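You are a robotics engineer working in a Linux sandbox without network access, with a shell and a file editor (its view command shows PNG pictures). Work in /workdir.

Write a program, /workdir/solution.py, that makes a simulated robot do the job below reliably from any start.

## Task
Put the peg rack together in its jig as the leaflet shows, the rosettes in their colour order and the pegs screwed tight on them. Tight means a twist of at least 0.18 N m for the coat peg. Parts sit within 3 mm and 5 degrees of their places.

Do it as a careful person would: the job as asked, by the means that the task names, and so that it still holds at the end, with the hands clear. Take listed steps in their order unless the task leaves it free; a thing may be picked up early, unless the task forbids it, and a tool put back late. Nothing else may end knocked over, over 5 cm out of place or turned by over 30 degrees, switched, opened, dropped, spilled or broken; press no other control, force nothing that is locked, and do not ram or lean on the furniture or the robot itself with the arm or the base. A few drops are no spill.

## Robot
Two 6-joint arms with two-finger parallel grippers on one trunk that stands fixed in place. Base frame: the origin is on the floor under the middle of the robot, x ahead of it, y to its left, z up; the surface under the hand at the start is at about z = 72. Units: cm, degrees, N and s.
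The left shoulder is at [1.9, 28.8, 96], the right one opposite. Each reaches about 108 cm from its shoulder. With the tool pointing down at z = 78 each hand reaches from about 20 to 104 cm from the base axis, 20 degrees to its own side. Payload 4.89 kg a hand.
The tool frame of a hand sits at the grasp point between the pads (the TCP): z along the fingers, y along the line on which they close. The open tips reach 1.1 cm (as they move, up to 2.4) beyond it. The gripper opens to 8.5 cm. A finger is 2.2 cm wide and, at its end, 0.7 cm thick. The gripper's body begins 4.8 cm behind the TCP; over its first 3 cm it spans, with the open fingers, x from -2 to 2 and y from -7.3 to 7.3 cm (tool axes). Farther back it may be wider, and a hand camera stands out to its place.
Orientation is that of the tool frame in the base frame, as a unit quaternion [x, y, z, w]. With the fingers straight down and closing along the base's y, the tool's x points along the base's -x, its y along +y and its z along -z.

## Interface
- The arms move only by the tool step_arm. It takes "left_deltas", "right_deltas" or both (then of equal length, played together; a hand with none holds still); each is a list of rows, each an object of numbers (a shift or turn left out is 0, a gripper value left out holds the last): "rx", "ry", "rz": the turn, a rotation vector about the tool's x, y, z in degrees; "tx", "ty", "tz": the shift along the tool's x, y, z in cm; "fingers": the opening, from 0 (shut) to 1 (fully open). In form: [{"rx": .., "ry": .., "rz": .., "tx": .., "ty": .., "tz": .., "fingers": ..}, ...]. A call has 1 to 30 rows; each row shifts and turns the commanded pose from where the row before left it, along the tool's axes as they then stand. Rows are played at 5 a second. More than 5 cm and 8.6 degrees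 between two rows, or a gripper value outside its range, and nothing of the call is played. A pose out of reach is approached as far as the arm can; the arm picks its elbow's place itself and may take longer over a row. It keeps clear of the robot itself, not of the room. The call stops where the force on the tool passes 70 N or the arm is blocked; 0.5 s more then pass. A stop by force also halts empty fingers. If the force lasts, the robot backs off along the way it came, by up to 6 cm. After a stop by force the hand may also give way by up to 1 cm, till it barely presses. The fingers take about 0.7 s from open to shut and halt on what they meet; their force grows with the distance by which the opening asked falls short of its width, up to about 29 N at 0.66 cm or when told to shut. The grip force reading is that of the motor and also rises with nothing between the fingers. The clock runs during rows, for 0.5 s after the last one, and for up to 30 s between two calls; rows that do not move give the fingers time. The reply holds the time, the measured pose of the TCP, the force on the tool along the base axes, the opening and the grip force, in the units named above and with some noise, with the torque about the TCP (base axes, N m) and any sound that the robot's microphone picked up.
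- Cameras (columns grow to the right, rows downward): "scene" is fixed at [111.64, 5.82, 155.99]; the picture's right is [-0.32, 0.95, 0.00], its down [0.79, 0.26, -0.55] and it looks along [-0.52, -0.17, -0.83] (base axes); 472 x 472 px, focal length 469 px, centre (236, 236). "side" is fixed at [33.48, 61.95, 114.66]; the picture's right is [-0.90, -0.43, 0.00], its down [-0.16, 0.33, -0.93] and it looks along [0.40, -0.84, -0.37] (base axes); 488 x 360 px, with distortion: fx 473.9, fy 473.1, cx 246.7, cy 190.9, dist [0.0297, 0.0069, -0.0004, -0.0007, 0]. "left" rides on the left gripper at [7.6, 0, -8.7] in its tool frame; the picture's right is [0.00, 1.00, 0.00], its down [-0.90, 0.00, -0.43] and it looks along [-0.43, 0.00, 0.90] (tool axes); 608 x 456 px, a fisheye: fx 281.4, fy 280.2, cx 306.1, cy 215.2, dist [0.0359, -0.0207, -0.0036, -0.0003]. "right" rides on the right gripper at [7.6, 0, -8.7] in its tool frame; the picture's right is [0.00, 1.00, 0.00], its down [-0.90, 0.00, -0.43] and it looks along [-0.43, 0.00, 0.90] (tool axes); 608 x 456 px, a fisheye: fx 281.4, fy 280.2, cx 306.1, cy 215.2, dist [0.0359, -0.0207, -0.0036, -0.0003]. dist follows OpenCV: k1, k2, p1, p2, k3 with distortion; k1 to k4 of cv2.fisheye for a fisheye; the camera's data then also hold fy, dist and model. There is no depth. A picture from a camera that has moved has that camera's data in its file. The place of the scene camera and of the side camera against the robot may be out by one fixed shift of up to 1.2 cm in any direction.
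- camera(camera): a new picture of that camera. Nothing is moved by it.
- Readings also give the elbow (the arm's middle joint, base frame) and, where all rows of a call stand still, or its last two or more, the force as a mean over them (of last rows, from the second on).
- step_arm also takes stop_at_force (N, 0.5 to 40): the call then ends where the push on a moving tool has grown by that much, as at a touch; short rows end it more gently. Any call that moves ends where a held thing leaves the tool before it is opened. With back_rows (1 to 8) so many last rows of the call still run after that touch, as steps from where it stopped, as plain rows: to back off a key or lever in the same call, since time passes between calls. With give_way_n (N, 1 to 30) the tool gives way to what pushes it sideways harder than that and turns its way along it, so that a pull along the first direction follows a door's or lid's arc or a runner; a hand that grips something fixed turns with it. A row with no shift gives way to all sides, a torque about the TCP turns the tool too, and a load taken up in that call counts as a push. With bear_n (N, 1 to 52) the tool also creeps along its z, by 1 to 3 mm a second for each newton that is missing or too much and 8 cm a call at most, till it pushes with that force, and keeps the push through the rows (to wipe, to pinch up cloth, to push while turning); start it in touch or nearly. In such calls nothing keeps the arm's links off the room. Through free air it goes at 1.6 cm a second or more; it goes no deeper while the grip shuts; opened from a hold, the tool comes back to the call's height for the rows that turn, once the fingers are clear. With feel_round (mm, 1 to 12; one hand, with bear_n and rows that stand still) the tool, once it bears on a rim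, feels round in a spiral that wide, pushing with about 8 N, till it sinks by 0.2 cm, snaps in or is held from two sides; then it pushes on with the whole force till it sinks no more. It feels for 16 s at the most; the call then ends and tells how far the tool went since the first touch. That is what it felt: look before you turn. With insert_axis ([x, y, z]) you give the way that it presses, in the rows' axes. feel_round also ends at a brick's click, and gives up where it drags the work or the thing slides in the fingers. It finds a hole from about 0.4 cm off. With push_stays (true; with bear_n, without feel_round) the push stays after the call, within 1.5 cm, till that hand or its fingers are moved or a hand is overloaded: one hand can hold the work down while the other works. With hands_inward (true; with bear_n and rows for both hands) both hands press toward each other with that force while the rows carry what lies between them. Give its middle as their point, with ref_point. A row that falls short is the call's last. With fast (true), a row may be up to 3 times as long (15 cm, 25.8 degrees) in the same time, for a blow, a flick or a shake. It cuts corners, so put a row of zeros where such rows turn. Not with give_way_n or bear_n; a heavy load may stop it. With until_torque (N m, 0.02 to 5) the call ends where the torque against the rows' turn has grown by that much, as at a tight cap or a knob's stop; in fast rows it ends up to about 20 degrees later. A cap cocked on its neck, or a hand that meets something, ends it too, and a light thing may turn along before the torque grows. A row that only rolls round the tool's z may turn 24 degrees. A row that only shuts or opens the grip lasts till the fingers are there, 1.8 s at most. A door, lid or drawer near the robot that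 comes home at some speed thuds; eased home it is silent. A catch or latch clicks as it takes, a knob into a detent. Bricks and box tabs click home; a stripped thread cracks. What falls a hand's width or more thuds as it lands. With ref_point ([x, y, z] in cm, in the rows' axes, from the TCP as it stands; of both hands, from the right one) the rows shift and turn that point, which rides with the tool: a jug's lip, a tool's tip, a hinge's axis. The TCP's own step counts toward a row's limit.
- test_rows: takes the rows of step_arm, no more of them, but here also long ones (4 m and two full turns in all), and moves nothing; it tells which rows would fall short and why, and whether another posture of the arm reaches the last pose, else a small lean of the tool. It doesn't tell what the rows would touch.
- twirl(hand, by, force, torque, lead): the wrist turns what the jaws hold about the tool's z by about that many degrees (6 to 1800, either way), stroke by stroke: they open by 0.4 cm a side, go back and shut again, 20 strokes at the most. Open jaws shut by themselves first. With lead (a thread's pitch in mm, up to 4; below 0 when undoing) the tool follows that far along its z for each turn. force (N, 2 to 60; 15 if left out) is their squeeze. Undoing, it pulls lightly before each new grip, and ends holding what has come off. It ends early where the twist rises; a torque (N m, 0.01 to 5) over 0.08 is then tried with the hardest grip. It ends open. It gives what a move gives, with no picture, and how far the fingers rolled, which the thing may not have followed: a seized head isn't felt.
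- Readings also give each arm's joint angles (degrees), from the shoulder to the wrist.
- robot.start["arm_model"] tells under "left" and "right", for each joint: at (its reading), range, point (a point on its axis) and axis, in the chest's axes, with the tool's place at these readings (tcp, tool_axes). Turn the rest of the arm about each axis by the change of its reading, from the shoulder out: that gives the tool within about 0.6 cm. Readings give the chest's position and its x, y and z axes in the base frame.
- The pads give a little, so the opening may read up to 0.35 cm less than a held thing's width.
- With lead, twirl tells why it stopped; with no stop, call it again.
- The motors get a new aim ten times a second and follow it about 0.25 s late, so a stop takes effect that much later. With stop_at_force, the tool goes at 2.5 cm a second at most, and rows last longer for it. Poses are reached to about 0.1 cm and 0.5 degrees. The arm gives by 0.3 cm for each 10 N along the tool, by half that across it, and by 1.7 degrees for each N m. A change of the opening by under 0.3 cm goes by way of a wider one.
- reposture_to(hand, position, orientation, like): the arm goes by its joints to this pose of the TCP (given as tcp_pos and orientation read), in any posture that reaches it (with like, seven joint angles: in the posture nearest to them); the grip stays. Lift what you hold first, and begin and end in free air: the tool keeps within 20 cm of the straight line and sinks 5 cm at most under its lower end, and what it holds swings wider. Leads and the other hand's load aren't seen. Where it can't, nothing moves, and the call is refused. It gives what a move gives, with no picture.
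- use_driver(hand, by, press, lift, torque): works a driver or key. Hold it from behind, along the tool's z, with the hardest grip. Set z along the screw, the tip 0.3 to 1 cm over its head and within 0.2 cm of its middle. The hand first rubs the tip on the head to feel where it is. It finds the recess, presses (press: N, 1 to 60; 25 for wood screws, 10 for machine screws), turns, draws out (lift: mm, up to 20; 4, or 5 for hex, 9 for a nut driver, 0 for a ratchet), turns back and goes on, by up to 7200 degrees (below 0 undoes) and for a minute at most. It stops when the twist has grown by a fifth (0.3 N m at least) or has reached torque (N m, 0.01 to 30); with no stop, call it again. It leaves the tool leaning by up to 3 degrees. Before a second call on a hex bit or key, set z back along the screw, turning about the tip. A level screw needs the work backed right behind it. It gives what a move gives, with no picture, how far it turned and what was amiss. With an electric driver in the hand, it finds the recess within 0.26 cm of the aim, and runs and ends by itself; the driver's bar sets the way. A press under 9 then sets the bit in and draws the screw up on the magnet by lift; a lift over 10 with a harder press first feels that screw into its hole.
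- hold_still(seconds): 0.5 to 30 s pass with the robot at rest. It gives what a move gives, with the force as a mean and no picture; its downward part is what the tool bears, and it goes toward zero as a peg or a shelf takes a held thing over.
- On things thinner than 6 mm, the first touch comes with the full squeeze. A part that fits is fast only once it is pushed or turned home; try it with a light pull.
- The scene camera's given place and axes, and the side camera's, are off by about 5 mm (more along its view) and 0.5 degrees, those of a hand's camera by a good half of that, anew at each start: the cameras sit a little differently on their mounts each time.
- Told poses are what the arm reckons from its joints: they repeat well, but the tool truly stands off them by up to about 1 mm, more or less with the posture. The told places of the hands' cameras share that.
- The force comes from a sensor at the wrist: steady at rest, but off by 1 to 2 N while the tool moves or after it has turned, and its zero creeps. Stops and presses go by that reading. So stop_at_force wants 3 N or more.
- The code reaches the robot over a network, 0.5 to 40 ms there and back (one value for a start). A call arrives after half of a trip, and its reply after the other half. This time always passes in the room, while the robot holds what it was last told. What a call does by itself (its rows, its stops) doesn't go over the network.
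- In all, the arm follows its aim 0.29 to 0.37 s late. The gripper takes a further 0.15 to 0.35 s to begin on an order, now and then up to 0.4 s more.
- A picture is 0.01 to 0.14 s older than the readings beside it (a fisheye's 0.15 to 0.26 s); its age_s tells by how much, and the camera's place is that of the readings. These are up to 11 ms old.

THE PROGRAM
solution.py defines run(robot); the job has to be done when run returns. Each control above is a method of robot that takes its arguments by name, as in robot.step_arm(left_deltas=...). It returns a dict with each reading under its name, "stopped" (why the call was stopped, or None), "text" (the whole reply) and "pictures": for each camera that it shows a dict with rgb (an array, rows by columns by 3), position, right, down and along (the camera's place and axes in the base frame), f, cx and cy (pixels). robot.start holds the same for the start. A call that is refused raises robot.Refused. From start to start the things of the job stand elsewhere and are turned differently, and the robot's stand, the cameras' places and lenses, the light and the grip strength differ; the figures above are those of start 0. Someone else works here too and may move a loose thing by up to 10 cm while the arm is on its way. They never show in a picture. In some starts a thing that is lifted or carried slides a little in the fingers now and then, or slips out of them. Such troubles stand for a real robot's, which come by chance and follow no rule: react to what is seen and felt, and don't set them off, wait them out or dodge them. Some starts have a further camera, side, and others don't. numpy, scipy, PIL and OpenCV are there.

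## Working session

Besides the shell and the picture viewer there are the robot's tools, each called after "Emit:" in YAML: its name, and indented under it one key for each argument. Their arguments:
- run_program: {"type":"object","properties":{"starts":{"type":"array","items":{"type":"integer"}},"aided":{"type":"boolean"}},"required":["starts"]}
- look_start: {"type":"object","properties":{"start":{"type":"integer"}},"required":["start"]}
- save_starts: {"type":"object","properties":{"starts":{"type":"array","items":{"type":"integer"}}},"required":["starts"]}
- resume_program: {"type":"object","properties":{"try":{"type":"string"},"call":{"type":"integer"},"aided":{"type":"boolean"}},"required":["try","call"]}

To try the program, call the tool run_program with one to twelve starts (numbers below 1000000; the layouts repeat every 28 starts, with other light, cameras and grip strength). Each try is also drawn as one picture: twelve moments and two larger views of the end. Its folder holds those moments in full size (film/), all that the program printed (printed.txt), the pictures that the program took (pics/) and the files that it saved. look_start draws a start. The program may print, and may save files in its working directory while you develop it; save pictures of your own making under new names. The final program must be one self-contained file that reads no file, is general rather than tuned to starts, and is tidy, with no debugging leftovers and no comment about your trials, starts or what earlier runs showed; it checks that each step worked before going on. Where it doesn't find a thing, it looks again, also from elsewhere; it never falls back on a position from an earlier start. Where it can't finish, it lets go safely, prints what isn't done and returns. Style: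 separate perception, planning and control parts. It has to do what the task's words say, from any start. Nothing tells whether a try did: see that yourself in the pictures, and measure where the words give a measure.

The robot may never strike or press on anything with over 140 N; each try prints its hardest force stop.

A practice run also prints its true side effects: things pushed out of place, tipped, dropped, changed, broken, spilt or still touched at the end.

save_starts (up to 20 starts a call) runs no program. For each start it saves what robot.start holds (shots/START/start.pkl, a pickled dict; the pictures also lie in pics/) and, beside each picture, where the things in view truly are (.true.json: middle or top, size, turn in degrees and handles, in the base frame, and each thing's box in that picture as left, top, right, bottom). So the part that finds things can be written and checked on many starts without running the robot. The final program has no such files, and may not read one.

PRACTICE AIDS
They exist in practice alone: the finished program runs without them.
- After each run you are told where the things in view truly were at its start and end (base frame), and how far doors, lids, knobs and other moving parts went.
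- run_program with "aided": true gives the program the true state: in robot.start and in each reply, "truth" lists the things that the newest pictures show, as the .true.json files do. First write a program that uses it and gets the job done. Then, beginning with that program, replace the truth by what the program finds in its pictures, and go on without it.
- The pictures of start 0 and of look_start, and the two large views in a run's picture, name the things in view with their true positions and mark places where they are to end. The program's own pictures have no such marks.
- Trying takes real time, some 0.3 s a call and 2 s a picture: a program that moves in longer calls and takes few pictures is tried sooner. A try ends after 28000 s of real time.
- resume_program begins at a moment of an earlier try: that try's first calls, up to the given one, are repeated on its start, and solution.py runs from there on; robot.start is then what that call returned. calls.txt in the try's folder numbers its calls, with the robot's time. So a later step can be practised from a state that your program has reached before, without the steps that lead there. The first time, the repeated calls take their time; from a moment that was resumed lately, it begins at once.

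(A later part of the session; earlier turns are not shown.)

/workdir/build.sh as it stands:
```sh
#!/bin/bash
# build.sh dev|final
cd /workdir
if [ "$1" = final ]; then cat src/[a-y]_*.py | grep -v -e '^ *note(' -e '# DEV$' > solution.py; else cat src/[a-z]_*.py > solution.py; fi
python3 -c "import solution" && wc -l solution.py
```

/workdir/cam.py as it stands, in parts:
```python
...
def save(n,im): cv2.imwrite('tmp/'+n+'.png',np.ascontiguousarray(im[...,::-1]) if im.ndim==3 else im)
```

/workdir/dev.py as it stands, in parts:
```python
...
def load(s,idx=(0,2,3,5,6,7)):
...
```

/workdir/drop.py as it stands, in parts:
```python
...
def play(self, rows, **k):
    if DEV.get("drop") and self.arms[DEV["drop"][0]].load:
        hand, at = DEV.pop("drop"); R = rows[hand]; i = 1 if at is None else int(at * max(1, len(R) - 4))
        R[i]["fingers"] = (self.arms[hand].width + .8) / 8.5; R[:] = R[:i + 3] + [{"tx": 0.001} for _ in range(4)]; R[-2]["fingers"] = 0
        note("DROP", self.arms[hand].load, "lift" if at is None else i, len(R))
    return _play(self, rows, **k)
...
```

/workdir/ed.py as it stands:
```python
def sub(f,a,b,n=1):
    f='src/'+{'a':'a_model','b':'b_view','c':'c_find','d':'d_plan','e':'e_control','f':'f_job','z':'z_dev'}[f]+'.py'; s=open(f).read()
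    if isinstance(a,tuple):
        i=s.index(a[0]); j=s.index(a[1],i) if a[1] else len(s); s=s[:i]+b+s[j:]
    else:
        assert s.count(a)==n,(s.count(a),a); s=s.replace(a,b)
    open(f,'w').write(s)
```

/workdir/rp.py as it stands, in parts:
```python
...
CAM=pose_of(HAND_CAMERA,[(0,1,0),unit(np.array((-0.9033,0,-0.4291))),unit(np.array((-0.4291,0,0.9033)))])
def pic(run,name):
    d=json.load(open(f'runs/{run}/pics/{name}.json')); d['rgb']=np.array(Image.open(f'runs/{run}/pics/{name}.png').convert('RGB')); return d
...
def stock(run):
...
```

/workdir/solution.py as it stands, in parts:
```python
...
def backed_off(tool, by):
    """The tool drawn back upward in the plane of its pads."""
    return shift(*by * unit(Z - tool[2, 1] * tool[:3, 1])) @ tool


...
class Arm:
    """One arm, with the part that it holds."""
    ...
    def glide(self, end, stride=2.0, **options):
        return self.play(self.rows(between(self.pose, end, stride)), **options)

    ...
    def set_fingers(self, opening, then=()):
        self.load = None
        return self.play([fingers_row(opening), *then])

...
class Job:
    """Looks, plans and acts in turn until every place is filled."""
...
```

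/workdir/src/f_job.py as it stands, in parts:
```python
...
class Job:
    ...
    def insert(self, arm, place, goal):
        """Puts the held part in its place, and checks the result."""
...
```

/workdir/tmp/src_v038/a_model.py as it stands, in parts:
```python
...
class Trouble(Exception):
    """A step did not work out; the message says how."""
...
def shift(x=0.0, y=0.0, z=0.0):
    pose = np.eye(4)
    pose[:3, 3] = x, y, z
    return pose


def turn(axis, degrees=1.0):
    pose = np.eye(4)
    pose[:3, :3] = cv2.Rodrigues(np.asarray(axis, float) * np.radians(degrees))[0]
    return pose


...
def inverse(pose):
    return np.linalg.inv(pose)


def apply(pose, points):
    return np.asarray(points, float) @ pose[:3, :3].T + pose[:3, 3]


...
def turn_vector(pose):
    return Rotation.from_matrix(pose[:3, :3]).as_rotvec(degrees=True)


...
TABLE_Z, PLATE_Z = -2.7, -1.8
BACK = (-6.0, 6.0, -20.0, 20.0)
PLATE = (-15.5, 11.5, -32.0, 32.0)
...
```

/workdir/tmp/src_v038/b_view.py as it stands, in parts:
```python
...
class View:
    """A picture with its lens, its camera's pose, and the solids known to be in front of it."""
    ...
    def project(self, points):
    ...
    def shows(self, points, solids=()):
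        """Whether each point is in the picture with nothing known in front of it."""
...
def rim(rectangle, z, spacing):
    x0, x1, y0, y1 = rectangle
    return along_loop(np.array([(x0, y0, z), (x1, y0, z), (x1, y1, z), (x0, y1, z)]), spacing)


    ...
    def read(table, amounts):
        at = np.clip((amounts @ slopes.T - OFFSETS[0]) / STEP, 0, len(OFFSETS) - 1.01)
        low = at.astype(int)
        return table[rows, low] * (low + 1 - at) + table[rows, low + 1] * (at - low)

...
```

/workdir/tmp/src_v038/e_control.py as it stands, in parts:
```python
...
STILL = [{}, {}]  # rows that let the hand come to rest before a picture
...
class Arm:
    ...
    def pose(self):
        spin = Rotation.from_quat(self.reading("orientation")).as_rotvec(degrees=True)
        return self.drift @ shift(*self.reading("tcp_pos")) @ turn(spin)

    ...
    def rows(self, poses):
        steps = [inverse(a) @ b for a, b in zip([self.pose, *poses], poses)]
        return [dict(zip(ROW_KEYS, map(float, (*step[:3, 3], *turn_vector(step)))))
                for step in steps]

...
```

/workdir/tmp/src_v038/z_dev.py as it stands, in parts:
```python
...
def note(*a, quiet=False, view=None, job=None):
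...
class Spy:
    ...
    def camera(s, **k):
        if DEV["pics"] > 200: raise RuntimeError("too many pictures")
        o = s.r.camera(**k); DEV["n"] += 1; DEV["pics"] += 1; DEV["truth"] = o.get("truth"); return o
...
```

```bash
cd /workdir && sed -n 1,277p src/a_model.py | sed -n 110,277p
```

```text
        """How far the points lie outside; below zero inside."""
        over = np.abs(self.local(points)) - self.half
        flat = over[..., :2] + self.rounding
        side = (np.linalg.norm(np.maximum(flat, 0), axis=-1) + np.minimum(flat.max(-1), 0)
                - self.rounding)
        top = over[..., 2]
        return (np.hypot(np.maximum(side, 0), np.maximum(top, 0))
                + np.minimum(np.maximum(side, top), 0))

    def hides(self, eye, points):
        """Whether the solid stands between the eye and each point."""
        start = self.local(eye)
        way = self.local(points) - start + 1e-9
        low, high = (-self.half - start) / way, (self.half - start) / way
        enters, leaves = np.minimum(low, high).max(-1), np.maximum(low, high).min(-1)
        short_of_point = (1 - enters) * np.linalg.norm(way, axis=-1)
        return (enters < leaves) & (leaves > 0) & (short_of_point > 0.3)

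    def skin(self, spacing):
        """Points all over the surface."""
        ticks = [np.linspace(-h, h, int(np.ceil(2 * h / spacing)) + 1) for h in self.half]
        points = lattice(*ticks).reshape(-1, 3)
        points = points[(np.abs(points) > self.half - 1e-6).any(1)]
        inner = self.half[:2] - self.rounding
        core = np.clip(points[:, :2], -inner, inner)
        rest = points[:, :2] - core
        points[:, :2] = core + unit(rest) * np.minimum(np.hypot(*rest.T), self.rounding)[:, None]
        return apply(self.pose, points)


def lattice(*ticks):
    return np.stack(np.meshgrid(*ticks, indexing="ij"), -1).astype(float)


def box(x0, x1, y0, y1, z0, z1):
    low, high = np.array([x0, y0, z0]), np.array([x1, y1, z1])
    return Solid(shift(*(low + high) / 2), np.abs(high - low) / 2)


def drum(radius, z0, z1, x=0.0, y=0.0):
    return Solid(shift(x, y, (z0 + z1) / 2), np.array([radius, radius, abs(z1 - z0) / 2]), radius)


def moved(solids, pose):
    return [solid.moved(pose) for solid in solids]


def turned(*profile):
    """The corners of a convex turned piece with these (height, radius) rings."""
    angles = np.linspace(0, 2 * np.pi, 32, endpoint=False)
    return np.array([(r * np.cos(a), r * np.sin(a), h) for h, r in profile for a in angles])


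def corners(x0, x1, y0, y1, z0, z1):
    return lattice((x0, x1), (y0, y1), (z0, z1)).reshape(-1, 3)


def attitudes(axis, tilts, yaw_step):
    return [turn(Z, yaw) @ turn(axis, tilt) for tilt in tilts for yaw in range(0, 360, yaw_step)]


def flipped(x, z, angle):
    """Turns a flat part over about the line through this point, at this angle from upright."""
    hinge = shift(x, 0, z) @ turn(Y, angle)
    return hinge @ turn(Z, 180) @ inverse(hinge)


@dataclass(eq=False)
class Shape:
    """A kind of thing, standing upright on its origin."""
    name: str
    pieces: list  # convex sets of corners, which make its outline
    solids: list  # its bulk
    core: list = ()  # balls (x, y, z, radius) inside it
    attitudes: list = ()  # the ways in which it may be found standing or lying
    round: bool = False
    drop: float = 0.0  # from how high it may be let go
    marks: int = 120  # at how many points its outline is compared with a picture

    @cached_property
    def height(self):
        return max(piece[:, 2].max() for piece in self.pieces)

    @cached_property
    def skin(self):
        return np.concatenate([solid.skin(0.8) for solid in self.solids])

    def middle(self, pose):
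        return apply(pose, (0, 0, self.height / 2))


PLY, TAB = 0.45, 1.4  # half the thickness of the plywood, and the depth of its tabs
HEAD, SHANK = 2.8, 1.75  # the widths of a peg
SHELF_BOXES = [(-PLY, PLY, -19.5, 19.5, TAB, 8.4), (-PLY, PLY, 6.4, 12.4, 0, TAB),
               (-PLY, PLY, -12.4, -6.4, 0, TAB)]
BRACKET_TAB = (-1.3, 1.3, -PLY, PLY, 0, TAB)
BRACKET_FACE = ((-2.4, TAB), (2.4, TAB), (2.4, 7.2), (1.15, 7.2), (-2.4, 2.85))
# A bracket looks much the same when it is turned over about a line that halves one of its corners.
LEGS_SWAPPED = flipped(2.4, TAB, -45)
LOOKALIKES = (LEGS_SWAPPED, flipped(2.4, 8.73, 19.6), flipped(-3.58, TAB, 64.6))
SHEET, SHEET_LEAN, SHEET_FOOT = (0, 0.3, -21, 21, 0, 29.7), 22, 0.73
SHEET_ROSETTES = np.array([(0, 8.05, 20.1), (0, 6.4, 19.7), (0, 4.2, 19.15), (0, 2.55, 18.7)])

ROSETTE = Shape(
    "rosette", [turned((0, 1.8), (0.8, 1.8))], [drum(1.8, 0, 0.8)],
    core=[(*point, 0.4) for point in turned((0.4, 1.25))[::4]],
    attitudes=[shift()] + attitudes(X, (20, 45, 80), 30), round=True, drop=0.5)
PEG = Shape(
    "peg", [turned((0, 0.9), (3.4, 0.82)), turned((3.4, 0.82), (4.1, 1.4), (5.2, 1.4), (5.6, 1.2))],
    [drum(0.9, 0, 3.7), drum(1.4, 3.7, 5.6)],
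    core=[(0, 0, z, 0.85) for z in (0.85, 1.5, 2.2, 2.9, 3.6, 4.75)]
    + [(*point, 0.6) for point in turned((4.6, 0.8))[::4]],
    attitudes=[shift(), turn(X, 180)] + attitudes(X, (65, 83, 97, 115), 20), round=True)
BRACKET = Shape(
    "bracket", [corners(*BRACKET_TAB),
                np.array([(x, y, z) for x, z in BRACKET_FACE for y in (-PLY, PLY)])],
    [box(*BRACKET_TAB), box(-2.4, 2.4, -PLY, PLY, TAB, 3.8), box(-1.4, 2.4, -PLY, PLY, 3.8, 5.5),
     box(0.1, 2.4, -PLY, PLY, 5.5, 7.2)],
    core=[(x, 0, z, PLY) for z, xs in ((PLY, (-0.8, 0.8)), (2.4, (-1.9, -0.6, 0.7, 1.9)),
                                       (3.5, (-1.3, 0.3, 1.9)), (4.6, (-0.4, 0.8, 1.9)),
                                       (5.7, (0.6, 1.9)), (6.7, (1.7,))) for x in xs],
    attitudes=attitudes(X, (0, 60, 90, -60, -90), 15) + attitudes(Y, (90, -40, -129), 15)
    + [flat @ turn(Z, prop) for flat in attitudes(X, (90, -90), 15) for prop in (28, -28)],
    drop=0.6)
SHELF = Shape("shelf", [corners(*b) for b in SHELF_BOXES], [box(*b) for b in SHELF_BOXES],
              core=[(0, y, z, PLY) for y in (-11.9, -6.9, 6.9, 11.9) for z in (PLY, 2, 4)])
LEAFLET = Shape("leaflet", [corners(*SHEET)], [box(0, 3, -21.3, 21.3, -0.8, 30)], marks=480)

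# The rack's frame lies in the middle of the back's upper face: x toward the shelf, z up.
TABLE_GUESS = 72.0
TABLE_Z, PLATE_Z = -2.7, -1.8
BACK = (-6.0, 6.0, -20.0, 20.0)
PLATE = (-15.5, 11.5, -32.0, 32.0)
STUD_X, STUD_YS, STUD_TOP = -2.8, (13.5, 5.5, -5.5, -13.5), 1.8
BRACKET_X, BRACKET_YS = 1.25, (18.0, 0.0, -18.0)
SHELF_X = 4.2
BRACKET_GROOVE_X, SHELF_GROOVE_X = -12.0, 9.8
STAND_XS = (-11, -5, 1, 7)
JIG = ([box(-60, 60, -90, 90, TABLE_Z - 4, TABLE_Z), box(*PLATE, TABLE_Z, PLATE_Z),
        box(*BACK, PLATE_Z, 0), box(-3.8, 3.8, -21.3, 21.3, PLATE_Z, -0.6)]
       + [box(-7.3, 7.3, 14 * side, 20 * side, PLATE_Z, -0.6) for side in (1, -1)]
       + [box(x + 0.5 * side, x + 1.1 * side, -13, 13, PLATE_Z, -0.1)
          for x in (BRACKET_GROOVE_X, SHELF_GROOVE_X) for side in (1, -1)]
       + [drum(1.3, PLATE_Z, PLATE_Z + 1, x, 27) for x in STAND_XS])
PINS = ([drum(0.3, 0, STUD_TOP, STUD_X, y) for y in STUD_YS]
        + [drum(0.25, PLATE_Z, PLATE_Z + 1.1, x, -27) for x in STAND_XS])

DOWN = turn(Y, 180)
FULL_OPENING = 8.5
FINGER_ROOM = 1.8  # how much wider than a part the fingers open to go round it
HALF_FINGER = 1.1
HAND_CAMERA = (7.6, 0, -8.7)


def tip_reach(opening):
    """How far the fingertips reach beyond the TCP."""
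    return float(np.interp(opening, (0, 3.6, 5.0, 7.0, 8.5), (2.38, 2.3, 2.1, 1.65, 1.1)))


def hand_solids(opening):
    """The hand in the tool frame, in order: two fingers, their links, body, camera and wrist."""
    pad, tip = opening / 2, tip_reach(opening)
    fingers = [box(-HALF_FINGER, HALF_FINGER, s * pad, s * (pad + 0.8), tip - 3.9, tip)
               for s in (1, -1)]
    knuckles = [box(-2, 2, s * (pad + 0.1), s * (pad + 3.1), tip - 7, tip - 3.9) for s in (1, -1)]
    return fingers + knuckles + [box(-2, 2, -6.6, 6.6, -9, -4.8), drum(3.8, -14, -7.5),
                                 box(-5.5, -3, -2, 2, -12.5, -8.5), box(3, 9.8, -2.2, 2.2, -13, -8),
                                 drum(5, -29, -14)]
```

```bash
cd /workdir && cat > tmp/w1049.py <<'E'
exec(open('rp.py').read())
run='038_start1049'
bench,views,mounts=stock(run)
old=bench.rack.copy(); print('first rack',old[:3,3].round(2),turn_vector(old).round(2))
new=shift(81.1,-3.0,74.7)@turn(Z,-1.1)
tiles=[]
for n in ['401_right','405_right','412_right','413_left','417_right','421_left']:
    v=View(pic(run,n)); v.pose=v.pose@mounts[n[4:]]
    im=v.rgb.copy()
    for R,c in ((old,(0,255,0)),(new,(255,0,255))):
        for rect,z in ((BACK,0),(PLATE,PLATE_Z)):
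            p,_=rim(rect,z,0.6); p=apply(R,p)
            for x,y in v.project(p)[v.shows(p)]: cv2.circle(im,(int(x),int(y)),1,c,-1)
    cv2.putText(im,n,(5,20),0,0.7,(255,255,0),2); tiles.append(im)
    t=View(pic(run,n)).pose@inverse(CAM); print(n,'tcp in first rack',(inverse(old)@t)[:3,3].round(2), t[:3,2].round(2))
Image.fromarray(np.vstack([np.hstack(tiles[:3]),np.hstack(tiles[3:])])).save('tmp/w1049.png')
E
python3 tmp/w1049.py
```

```text
jig 0.72 [83.75 -2.75 74.7 ] [0. 0. 0.]
first rack [83.61 -3.11 74.7 ] [ 0.    0.   -0.04]
401_right tcp in first rack [  2.1  -18.21  11.01] [ 0.    0.01 -1.  ]
405_right tcp in first rack [ 9.93 -4.74 11.16] [-0.    0.59 -0.81]
412_right tcp in first rack [ 6.13 -4.75  9.2 ] [ 0.01  0.59 -0.81]
413_left tcp in first rack [-5.82 13.32 12.02] [ 0.32 -0.49 -0.81]
417_right tcp in first rack [ 5.66 -4.58  9.72] [-0.01  0.61 -0.79]
421_left tcp in first rack [-9.13 29.96 17.05] [ 0. -0. -1.]
```

View /workdir/tmp/w1049.png

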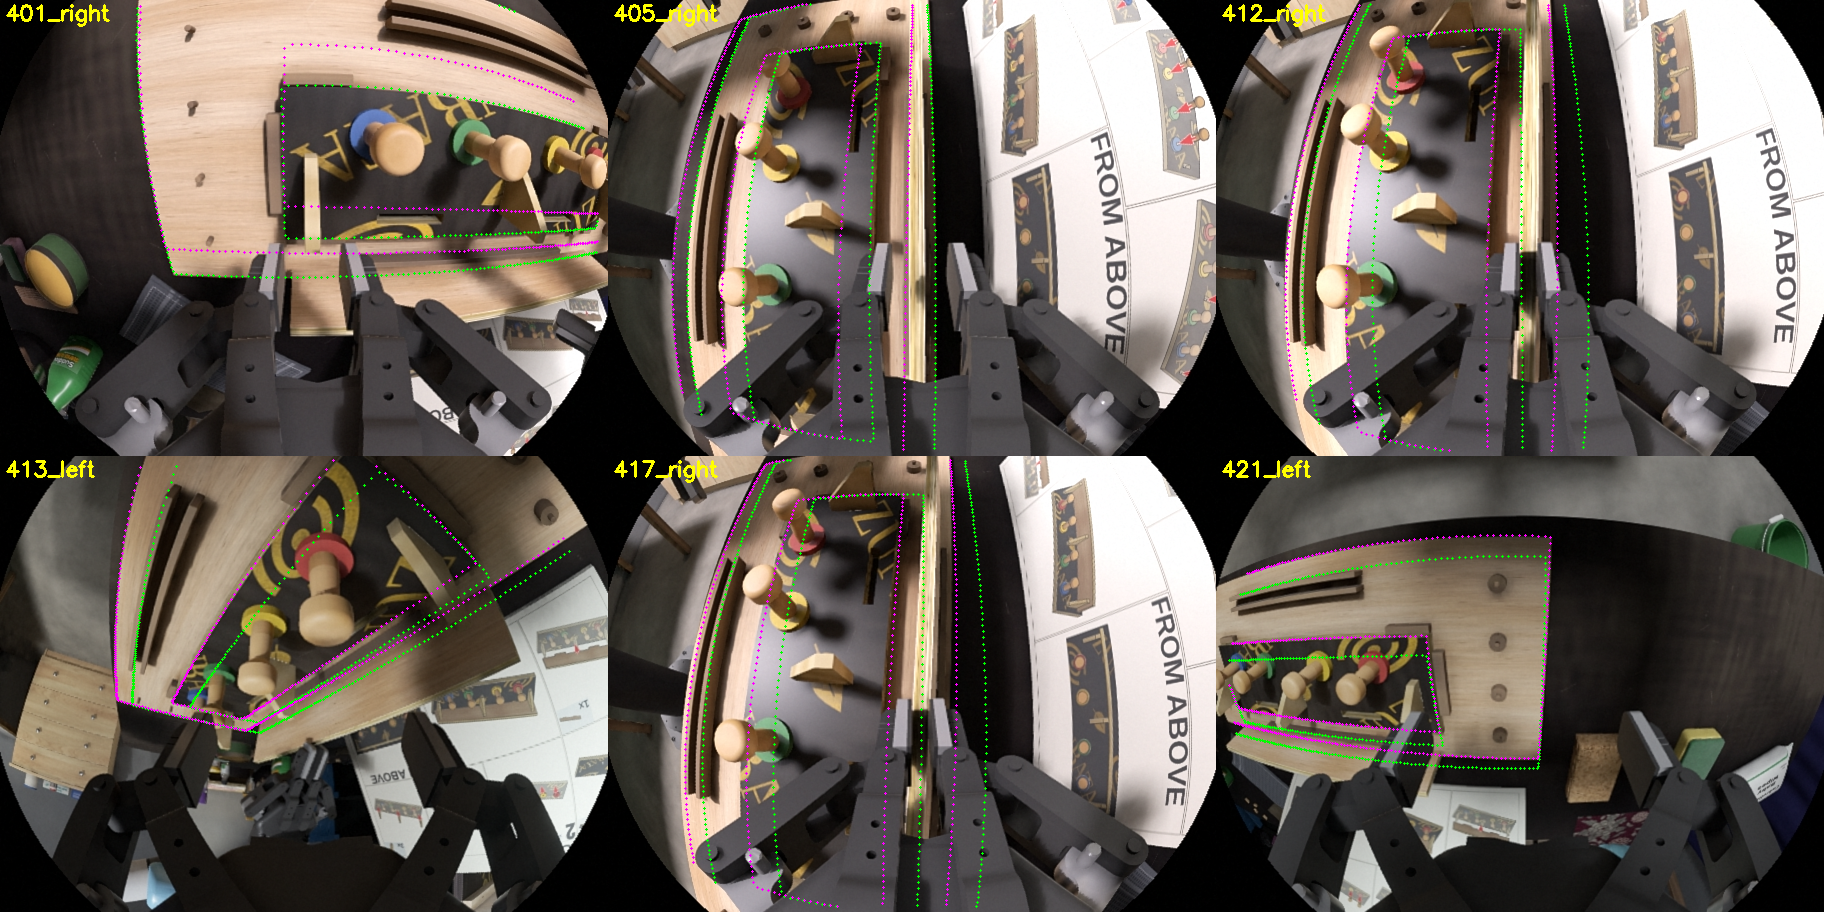

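```bash
cd /workdir && grep -n "def fit_held" -A32 src/c_find.py; cat > tmp/probe.py <<'E'
import numpy as np
def run(robot):
    r=robot.start
    for k in ("clock","right_tcp_pos","right_contact_force","right_moment","right_grip_width","right_gripper_force"): print(k, r.get(k))
    for cam in ("scene",):
        o=robot.camera(camera=cam)
        for t in o["truth"]:
            if t["name"] in ("rack jig","rack shelf"): print({k:(np.round(v,2).tolist() if k!="name" and not isinstance(v,(str,dict)) else v) for k,v in t.items() if k in ("name","centre","turn","tilt")})
E
cp tmp/probe.py solution.py; grep -n "truth" dev.py | head
```

```text
326:def fit_held(part, tool, views, bench):
327-    """The pose of a part between the pads, where it can slide and swing, and its support."""
328-    best, pads = (part.pose, 0.0), tool @ shift(z=1.2)
329-    for slide, swings in ((0.08, 0.8), (0.4, 5), (0.9, 18)):
330-        spread = (slide, 0.04, slide, 0.5, swings / (3 if part.shape is SHELF else 1), 0.4)
331-        pose, support = fit_part(part, part.pose, views, bench, spread, pads)
332-        note("held", part, support, six(inverse(pads) @ pose @ inverse(part.pose) @ pads), quiet=(support or 0) <= 1.08 * best[1])
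333-        if (support or 0) > 1.08 * best[1]:
334-            best = (pose, support)
335-    by_faces = abs(tool[:3, 1] @ part.pose[:3, 1]) > 0.9
336-    return right_way_round(part, *best, views, bench, LOOKALIKES) if by_faces else best
337-
338-
339-def seen_from_two_sides(points, views):
340-    ways = [view.pose[:3, 3] - points.mean(0) for view in views if view.shows(points).mean() > 0.7]
341-    return any(angle_between(*pair) > 15 for pair in itertools.combinations(ways, 2))
342-
343-
344-def credit(shape, pose, support):
345-    """How far a fit is believed. Seen edge on, a standing bracket may pass for a toppled one."""
346-    return support * (1.12 if shape is BRACKET and tilt_of(pose) < 0.01 else 1)
347-
348-
349-def find_parts(missing, views, bench, area):
350-    """Gives the missing parts, all of one kind, the poses at which the views show such parts.
351-
352-    A doubtful sighting only marks a spot for a closer look.
353-    """
354-    kind, waiting = missing[0], list(missing)
355-    guesses = likely_poses(kind.shape, coloured_cells(kind.colour, views, bench, area), bench)
356-    fits = [settle(kind, guess, views, bench) for guess in guesses]
357-    fits = [fit for fit in fits if fit[1] >= 0.75 * CLEARLY_SEEN[kind.shape]]
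358-    for pose, support in sorted(fits, key=lambda fit: -credit(kind.shape, *fit)):
3:from tools import sheet,truth
42:    return b,V,tparts(truth(s%28))
```

Emit:
resume_program:
  try: "038_start1049"
  call: 367
  aided: true

```text
start 1049: the program ran to its end; ended at 749 s after 1 calls; force stops 0; side effects: pr shelf is still touched; picture: runs/039_start1049/film.png
truly, at the start (base frame, cm): red rosette middle [84.5, 24.0, 74.3], turned -90.0 degrees; yellow rosette middle [72.5, 24.0, 74.3], turned -90.0 degrees; green rosette middle [90.5, 24.0, 74.3], turned -90.0 degrees; blue rosette middle [78.5, 24.0, 74.3], turned -90.0 degrees; shelf bracket middle [71.5, 6.0, 76.5], turned -90.0 degrees; shelf bracket middle [71.5, -3.0, 76.5], turned -90.0 degrees; shelf bracket middle [71.5, -12.0, 76.5], turned -90.0 degrees; rack shelf middle [93.3, -3.0, 77.1], turned -90.0 degrees; coat peg middle [71.3, -33.4, 75.7], turned -14.0 degrees; coat peg middle [72.8, -25.3, 75.7], turned 80.0 degrees; coat peg middle [95.6, -37.9, 73.2], turned 1.0 degrees; coat peg middle [94.0, -27.4, 75.7], turned 143.0 degrees; rack jig middle [81.5, -3.0, 73.3], turned -90.0 degrees; rack back middle [83.5, -3.0, 74.7], turned -90.0 degrees; sanding block middle [95.0, 36.5, 73.5], turned -2.0 degrees; small scrubbing brush middle [94.5, 44.3, 73.7], turned 2.0 degrees
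truly, at the end (base frame, cm): red rosette middle [78.6, 10.6, 75.1], turned -91.0 degrees; yellow rosette middle [78.3, 2.7, 75.1], turned -92.0 degrees; green rosette middle [78.0, -8.3, 75.1], turned -92.0 degrees; blue rosette middle [77.8, -16.3, 75.1], turned -91.0 degrees; shelf bracket middle [82.7, 15.0, 76.9], turned -1.0 degrees; shelf bracket middle [82.1, -3.0, 76.9], turned -1.0 degrees; shelf bracket middle [81.7, -20.9, 76.9], turned -2.0 degrees; rack shelf middle [90.3, -3.2, 77.2], turned -92.0 degrees; coat peg middle [78.3, 2.6, 78.3], turned -36.0 degrees; coat peg middle [78.5, 10.6, 78.3], turned 65.0 degrees; coat peg middle [77.8, -16.3, 78.3], turned 161.0 degrees; coat peg middle [78.0, -8.4, 78.3], turned -173.0 degrees; rack back middle [80.9, -2.9, 74.7], turned -92.0 degrees; rack jig middle [78.9, -2.8, 73.3], turned -92.0 degrees; rack leaflet middle [107.4, 6.0, 86.2], turned -91.0 degrees; polishing cloth middle [109.6, -34.3, 72.1], its own corners [[95.8, -38.3, 72.1], [96.3, -38.6, 72.3], [112.3, -20.6, 72.3], [112.2, -20.6, 72.1]], 52% lying open
truly, parts that move: mist button slides from 0 (shut) to 5 (open) mm: -0 at the start, -0 to -0 on the way, -0 at the end
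clock 748.6
right_tcp_pos [89.72, -7.85, 83.86]
right_contact_force [10.7, 0.5, -3.6]
right_moment [0.02, -0.18, -0.09]
right_grip_width 0.92
right_gripper_force 23.7
{'name': 'rack shelf', 'centre': [90.3, -3.2, 77.2], 'tilt': 7}
{'name': 'rack jig', 'centre': [78.9, -2.8, 73.3], 'tilt': 0}
```

```bash
cd /workdir && python3 - <<'E'
import sys
sys.path.insert(0,'.')
from ed import sub
sub('e', '''    def height_over(self, goal):''', '''    def ease_off(self, way):
        """Feels along the start of a way whether the held part is free; returns the rest of it."""
        start = self.pose
        near = list(itertools.takewhile(lambda pose: np.hypot(*(pose - start)[:2, 3]) < 4.5, way))
        if self.play(self.rows(near), stop_at_force=5):
            raise Trouble(f"the {self.load} is caught on something")
        return way[len(near):]

    def height_over(self, goal):''')
sub('f', '''                rows[arm.hand] = arm.rows(way) + [dict(row) for row in STILL]''', '''                if arm.load:
                    way = arm.ease_off(way)
                rows[arm.hand] = arm.rows(way) + [dict(row) for row in STILL]''')
E
./build.sh dev; cat drop.py | head -50; grep -n "def find_shelf" -A28 src/c_find.py
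```

```text
2059 solution.py

# ---- practice: the fingers open once on the way ----
DROPS = WHICH
_travel, _play, _pick, _fill = Job.travel, Body.play, Arm.grasp, Job.fill
def _rng(body): return DEV.setdefault("rng", np.random.default_rng(int(body.robot.start["pictures"]["scene"]["rgb"].sum())))
def _due(part): return DROPS.get(part.shape.name, 0) > 0 and part not in DEV.setdefault("dropped", [])
def _arm(arm, part, at): DROPS[part.shape.name] -= 1; DEV["dropped"].append(part); DEV["drop"] = (arm.hand, at)
def travel(self, ends, opening=None):
    for arm in ends:
        if arm.load and distance(arm.pose, ends[arm]) > 3 and _due(arm.load): _arm(arm, arm.load, _rng(self.body).random())
    return _travel(self, ends, opening)
def pick(self, part, grip, width):
    if _due(part) and _rng(self.body).random() < .35: _arm(self, part, None)
    return _pick(self, part, grip, width)
def play(self, rows, **k):
    if DEV.get("drop") and self.arms[DEV["drop"][0]].load:
        hand, at = DEV.pop("drop"); R = rows[hand]; i = 1 if at is None else int(at * max(1, len(R) - 4))
        R[i]["fingers"] = (self.arms[hand].width + .8) / 8.5; R[:] = R[:i + 3] + [{"tx": 0.001} for _ in range(4)]; R[-2]["fingers"] = 0
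        note("DROP", self.arms[hand].load, "lift" if at is None else i, len(R))
    return _play(self, rows, **k)
def fill(self, place):
    try:
        if place.shape.name not in DROPS: raise Trouble("")
        _fill(self, place)
    except Trouble as t: str(t) and print("SKIP", t); self.places.remove(place)
Job.travel, Body.play, Arm.grasp, Job.fill = travel, play, pick, fill
397:def find_shelf(shelf, views, bench):
398-    """Gives the shelf its pose, if it shows in its groove, or standing or leaning near it."""
399-    in_groove = bench.rack @ shift(SHELF_GROOVE_X, 0, PLATE_Z)
400-    ridge = find_ridge(views, bench)
401-    x, y, z = (0, 0, 0) if ridge is None else apply(inverse(in_groove) @ ridge, -SHELF.height * Z)
402-    if abs(x) < 0.7 and abs(z) < 0.8:
403-        fits = [refit(shelf, in_groove @ shift(y=y), views, bench)]
404-    else:
405-        leaning = [ridge @ turn(Y, lean) @ shift(z=-SHELF.height) for lean in range(-60, 61, 6)]
406-        fits = [fit_outline(SHELF, shelf.colour, pose, views, bench.solids(),
407-                            (0.08, 0.3, 0.15, 0.4, 2.5, 0.2), ridge)
408-                for pose in leaning if abs(bench.sunk_by(SHELF, pose)) < 0.8]
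409-        note("leans", *[(round(six(p)[4]), round(s or 0, 2)) for p, s in fits])
410-    pose, support = max(fits, key=lambda fit: fit[1] or 0, default=(None, 0))
411-    note("find shelf", support, six(inverse(bench.rack) @ pose @ shift(z=4.2)) if fits else None)
412-    if (support or 0) > CLEARLY_SEEN[SHELF]:
413-        shelf.pose = pose
414-
415-
416-def find_leaflet(views, bench):
417-    """The pose of the white sheet that leans behind the jig, or None."""
418-    def border(margin):
419-        across = np.linspace(SHEET[2] + 2, SHEET[3] - 2, 9)
420-        sides = (SHEET[2] + margin, SHEET[3] - margin)
421-        return ([(0, y, margin) for y in across]
422-                + [(0, y, z) for y in sides for z in range(2, 20, 3)])
423-
424-    places = apply(bench.rack, lattice(range(12, 30), range(-22, 26), [TABLE_Z + SHEET_FOOT]))
425-    places = places.reshape(-1, 3)
```

```bash
cd /workdir && cat > slide.py <<'E'

# ---- practice: the fingers slide up a flat part once, while it stays in its groove ----
SLIDES = {"bracket": 1, "shelf": 1}
_lift, _fill = Arm.lift, Job.fill
def lift(self):
    name = self.load.shape.name
    if not SLIDES.get(name): return _lift(self)
    SLIDES[name] -= 1
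    rng = DEV.setdefault("rng", np.random.default_rng(int(self.body.robot.start["pictures"]["scene"]["rgb"].sum())))
    by, part, end = rng.uniform(2.0, 2.8), self.load, backed_off(self.pose, 3.5)
    self.set_fingers(self.width + 0.8); self.glide(backed_off(self.pose, by)); self.set_fingers(0)
    self.load = part
    print("SLIDE", part, round(by, 1), self.width); note("SLIDE", part, by)
    self.glide(end)
def fill(self, place):
    try:
        if place.shape.name not in SLIDES: raise Trouble("")
        _fill(self, place)
    except Trouble as t: str(t) and print("SKIP", t); self.places.remove(place)
Arm.lift, Job.fill = lift, fill
E
./build.sh dev && cat slide.py >> solution.py && python3 -c "import solution"
```

```text
2059 solution.py
```

Emit:
run_program:
  starts: [1049,1043,1046,1048]
  aided: true

```text
start 1049: the program ran to its end; ended at 241 s after 132 calls; force stops 0; side effects: none; picture: runs/040_start1049/film.png
truly, at the start (base frame, cm): red rosette middle [84.5, 24.0, 74.3], turned -90.0 degrees; yellow rosette middle [72.5, 24.0, 74.3], turned -90.0 degrees; green rosette middle [90.5, 24.0, 74.3], turned -90.0 degrees; blue rosette middle [78.5, 24.0, 74.3], turned -90.0 degrees; shelf bracket middle [71.5, 6.0, 76.5], turned -90.0 degrees; shelf bracket middle [71.5, -3.0, 76.5], turned -90.0 degrees; shelf bracket middle [71.5, -12.0, 76.5], turned -90.0 degrees; rack shelf middle [93.3, -3.0, 77.1], turned -90.0 degrees; coat peg middle [71.3, -33.4, 75.7], turned -14.0 degrees; coat peg middle [72.8, -25.3, 75.7], turned 80.0 degrees; coat peg middle [95.6, -37.9, 73.2], turned 1.0 degrees; coat peg middle [94.0, -27.4, 75.7], turned 143.0 degrees; rack jig middle [81.5, -3.0, 73.3], turned -90.0 degrees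; rack back middle [83.5, -3.0, 74.7], turned -90.0 degrees; sanding block middle [95.0, 36.5, 73.5], turned -2.0 degrees; small scrubbing brush middle [94.5, 44.3, 73.7], turned 2.0 degrees
truly, at the end (base frame, cm): red rosette middle [84.5, 24.0, 74.3], turned -90.0 degrees; yellow rosette middle [72.5, 24.0, 74.3], turned -90.0 degrees; green rosette middle [90.5, 24.0, 74.3], turned -90.0 degrees; blue rosette middle [78.5, 24.0, 74.3], turned -90.0 degrees; shelf bracket middle [84.7, 15.0, 76.9], turned 0.0 degrees; shelf bracket middle [84.7, -3.0, 76.9], turned 0.0 degrees; shelf bracket middle [84.7, -21.0, 76.9], turned 0.0 degrees; rack shelf middle [87.7, -3.0, 77.5], turned -90.0 degrees; coat peg middle [71.3, -33.4, 75.7], turned -14.0 degrees; coat peg middle [72.8, -25.3, 75.7], turned 80.0 degrees; coat peg middle [95.6, -37.9, 73.2], turned 1.0 degrees; coat peg middle [94.0, -27.4, 75.7], turned 143.0 degrees; sanding block middle [95.0, 36.5, 73.5], turned -2.0 degrees; small scrubbing brush middle [94.5, 44.3, 73.7], turned 2.0 degrees; tin of wax middle [95.5, -53.0, 74.0], turned -90.0 degrees; rack back middle [83.5, -3.0, 74.7], turned -90.0 degrees
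truly, parts that move: mist button slides from 0 (shut) to 5 (open) mm: -0 at the start, -0 to -0 on the way, -0 at the end
SLIDE bracket 2.7 0.88
Trouble: the bracket has slid too far in the fingers.
SLIDE shelf 2.2 0.92
Trouble: the shelf is caught on something.
The rack is assembled.
MB 289 cpu 77 clock 241.5 pics 43

start 1043: the program ran to its end; ended at 267 s after 137 calls; force stops 0; side effects: none; picture: runs/040_start1043/film.png
truly, at the start (base frame, cm): red rosette middle [84.5, 34.0, 74.3], turned -90.0 degrees; yellow rosette middle [72.5, 34.0, 74.3], turned -90.0 degrees; green rosette middle [90.5, 34.0, 74.3], turned -90.0 degrees; blue rosette middle [78.5, 34.0, 74.3], turned -90.0 degrees; shelf bracket middle [71.5, 16.0, 76.5], turned -90.0 degrees; shelf bracket middle [71.5, 7.0, 76.5], turned -90.0 degrees; shelf bracket middle [71.5, -2.0, 76.5], turned -90.0 degrees; rack shelf middle [93.3, 7.0, 77.1], turned -90.0 degrees; coat peg middle [72.7, -12.9, 75.7], turned -164.0 degrees; coat peg middle [87.8, -15.8, 75.7], turned -175.0 degrees; coat peg middle [81.9, -19.9, 75.7], turned 46.0 degrees; coat peg middle [89.5, -22.1, 75.7], turned -151.0 degrees; rack back middle [83.5, 7.0, 74.7], turned -90.0 degrees; rack jig middle [81.5, 7.0, 73.3], turned -90.0 degrees
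truly, at the end (base frame, cm): red rosette middle [84.5, 34.0, 74.3], turned -90.0 degrees; yellow rosette middle [72.5, 34.0, 74.3], turned -90.0 degrees; green rosette middle [90.5, 34.0, 74.3], turned -90.0 degrees; blue rosette middle [78.5, 34.0, 74.3], turned -90.0 degrees; shelf bracket middle [84.7, 25.0, 76.9], turned 0.0 degrees; shelf bracket middle [84.8, 7.0, 76.9], turned 0.0 degrees; shelf bracket middle [84.8, -11.0, 76.9], turned 0.0 degrees; rack shelf middle [87.7, 7.0, 77.5], turned -90.0 degrees; coat peg middle [72.7, -12.9, 75.7], turned -164.0 degrees; coat peg middle [87.8, -15.8, 75.7], turned -175.0 degrees; coat peg middle [81.9, -19.9, 75.7], turned 46.0 degrees; coat peg middle [89.5, -22.1, 75.7], turned -151.0 degrees; sanding block middle [95.0, 46.5, 73.5], turned -2.0 degrees; small scrubbing brush middle [94.5, 54.3, 73.7], turned 2.0 degrees; tin of wax middle [95.5, -43.0, 74.0], turned -90.0 degrees; rack back middle [83.5, 7.0, 74.7], turned -90.0 degrees
truly, parts that move: mist button slides from 0 (shut) to 5 (open) mm: -0 at the start, -0 to -0 on the way, -0 at the end
SLIDE bracket 2.1 0.89
SLIDE shelf 2.3 0.89
Trouble: the shelf is caught on something.
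The rack is assembled.
MB 288 cpu 75 clock 267.0 pics 44

start 1046: the program ran to its end; ended at 262 s after 134 calls; force stops 0; side effects: none; picture: runs/040_start1046/film.png
truly, at the start (base frame, cm): red rosette middle [69.5, 24.0, 74.3], turned -90.0 degrees; yellow rosette middle [57.5, 24.0, 74.3], turned -90.0 degrees; green rosette middle [75.5, 24.0, 74.3], turned -90.0 degrees; blue rosette middle [63.5, 24.0, 74.3], turned -90.0 degrees; shelf bracket middle [56.5, 6.0, 76.5], turned -90.0 degrees; shelf bracket middle [56.5, -3.0, 76.5], turned -90.0 degrees; shelf bracket middle [56.5, -12.0, 76.5], turned -90.0 degrees; rack shelf middle [78.3, -3.0, 77.1], turned -90.0 degrees; coat peg middle [71.5, -37.8, 73.2], turned 6.0 degrees; coat peg middle [61.2, -34.8, 75.7], turned 16.0 degrees; coat peg middle [57.6, -22.0, 75.7], turned 73.0 degrees; coat peg middle [79.0, -39.5, 74.8], turned 146.0 degrees; rack back middle [68.5, -3.0, 74.7], turned -90.0 degrees; polishing cloth middle [95.4, -33.9, 72.1], its own corners [[81.6, -38.0, 72.1], [82.0, -38.2, 72.3], [98.1, -20.3, 72.3], [98.0, -20.2, 72.1]], 52% lying open; rack jig middle [66.5, -3.0, 73.3], turned -90.0 degrees; tin of wax middle [80.5, -53.0, 74.0], turned -90.0 degrees
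truly, at the end (base frame, cm): red rosette middle [69.5, 24.0, 74.3], turned -90.0 degrees; yellow rosette middle [57.5, 24.0, 74.3], turned -90.0 degrees; green rosette middle [75.5, 24.0, 74.3], turned -90.0 degrees; blue rosette middle [63.5, 24.0, 74.3], turned -90.0 degrees; shelf bracket middle [69.7, 14.9, 76.9], turned 0.0 degrees; shelf bracket middle [69.7, -3.1, 76.9], turned 0.0 degrees; shelf bracket middle [69.7, -21.1, 76.9], turned 0.0 degrees; rack shelf middle [72.7, -3.1, 77.5], turned -90.0 degrees; coat peg middle [71.5, -37.8, 73.2], turned 6.0 degrees; coat peg middle [61.2, -34.8, 75.7], turned 16.0 degrees; coat peg middle [57.6, -22.0, 75.7], turned 73.0 degrees; coat peg middle [79.0, -39.5, 74.8], turned 146.0 degrees; sanding block middle [80.0, 36.5, 73.5], turned -2.0 degrees; small scrubbing brush middle [79.5, 44.3, 73.7], turned 2.0 degrees; tin of wax middle [80.5, -53.0, 74.0], turned -90.0 degrees; rack back middle [68.5, -3.1, 74.7], turned -90.0 degrees
truly, parts that move: mist button slides from 0 (shut) to 5 (open) mm: -0 at the start, -0 to -0 on the way, -0 at the end
SLIDE bracket 2.6 0.88
Trouble: the bracket has slid too far in the fingers.
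SLIDE shelf 2.2 0.88
Trouble: the shelf is caught on something.
The rack is assembled.
MB 287 cpu 73 clock 261.8 pics 43

start 1048: the program ran to its end; ended at 295 s after 162 calls; force stops 0; side effects: none; picture: runs/040_start1048/film.png
truly, at the start (base frame, cm): red rosette middle [64.5, 29.0, 74.3], turned -90.0 degrees; yellow rosette middle [52.5, 29.0, 74.3], turned -90.0 degrees; green rosette middle [70.5, 29.0, 74.3], turned -90.0 degrees; blue rosette middle [58.5, 29.0, 74.3], turned -90.0 degrees; shelf bracket middle [51.5, 11.0, 76.5], turned -90.0 degrees; shelf bracket middle [51.5, 2.0, 76.5], turned -90.0 degrees; shelf bracket middle [51.5, -7.0, 76.5], turned -90.0 degrees; rack shelf middle [73.3, 2.0, 77.1], turned -90.0 degrees; coat peg middle [44.9, -32.6, 73.2], turned 0.0 degrees; coat peg middle [51.4, -19.8, 75.7], turned -100.0 degrees; coat peg middle [47.1, 0.2, 74.8], turned 81.0 degrees; coat peg middle [72.4, -29.3, 75.7], turned -154.0 degrees; sanding block middle [75.0, 41.5, 73.5], turned -2.0 degrees; rack back middle [63.5, 2.0, 74.7], turned -90.0 degrees; rack jig middle [61.5, 2.0, 73.3], turned -90.0 degrees; rack leaflet middle [85.0, 8.0, 86.2], turned -90.0 degrees
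truly, at the end (base frame, cm): red rosette middle [64.5, 29.0, 74.3], turned -90.0 degrees; yellow rosette middle [52.5, 29.0, 74.3], turned -90.0 degrees; green rosette middle [70.5, 29.0, 74.3], turned -90.0 degrees; blue rosette middle [58.5, 29.0, 74.3], turned -90.0 degrees; shelf bracket middle [64.7, 19.9, 76.9], turned 0.0 degrees; shelf bracket middle [64.7, -16.1, 76.9], turned 0.0 degrees; shelf bracket middle [64.7, 2.0, 76.9], turned 0.0 degrees; rack shelf middle [67.7, 1.9, 77.5], turned -90.0 degrees; coat peg middle [44.9, -32.6, 73.2], turned 0.0 degrees; coat peg middle [51.4, -19.8, 75.7], turned -100.0 degrees; coat peg middle [47.1, 0.2, 74.8], turned 81.0 degrees; coat peg middle [72.4, -29.3, 75.7], turned -154.0 degrees; sanding block middle [75.0, 41.5, 73.5], turned -2.0 degrees; small scrubbing brush middle [74.5, 49.3, 73.7], turned 2.0 degrees; tin of wax middle [75.5, -48.0, 74.0], turned -90.0 degrees; rack back middle [63.5, 1.9, 74.7], turned -90.0 degrees
truly, parts that move: mist button slides from 0 (shut) to 5 (open) mm: -0 at the start, -0 to -0 on the way, -0 at the end
SLIDE bracket 2.6 0.87
Trouble: the bracket has slid too far in the fingers.
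SLIDE shelf 2.1 0.87
Trouble: the shelf is caught on something.
Trouble: the shelf slipped out of the fingers.
The rack is assembled.
MB 293 cpu 86 clock 294.8 pics 56
```

```bash
cd /workdir && ./build.sh final && grep -cE "note\(|DEV|open\(|truth" solution.py; awk 'length>100' solution.py | wc -l; python3 -m pyflakes solution.py 2>&1 | head; diff solution.py tmp/solution_v038.py; cp solution.py tmp/solution_v041.py; rm -rf tmp/src_v041; cp -r src tmp/src_v041; sed -n 1,30p solution.py
```

```text
1989 solution.py
0
0
python3.13: No module named pyflakes
1427,1434d1426
<     def ease_off(self, way):
<         """Feels along the start of a way whether the held part is free; returns the rest of it."""
<         start = self.pose
<         near = list(itertools.takewhile(lambda pose: np.hypot(*(pose - start)[:2, 3]) < 4.5, way))
<         if self.play(self.rows(near), stop_at_force=5):
<             raise Trouble(f"the {self.load} is caught on something")
<         return way[len(near):]
< 
1577,1578d1568
<                 if arm.load:
<                     way = arm.ease_off(way)
"""Assembles the peg rack: rosettes, pegs, brackets and shelf, in the leaflet's order.

The file has five parts: geometry, perception, planning, control and the job itself.
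Lengths are in cm, angles in degrees, and a pose is a 4 x 4 matrix in the base frame.
"""
import itertools
from contextlib import suppress
from dataclasses import dataclass, field
from functools import cached_property, lru_cache

import cv2
import numpy as np
from scipy.ndimage import gaussian_filter1d, uniform_filter1d
from scipy.spatial.transform import Rotation


class Trouble(Exception):
    """A step did not work out; the message says how."""


# ======================================================================================
# Geometry: poses, and the shapes of the kit, the jig and the hand
# ======================================================================================

X, Y, Z = np.eye(3)


def shift(x=0.0, y=0.0, z=0.0):
    pose = np.eye(4)
    pose[:3, 3] = x, y, z
```

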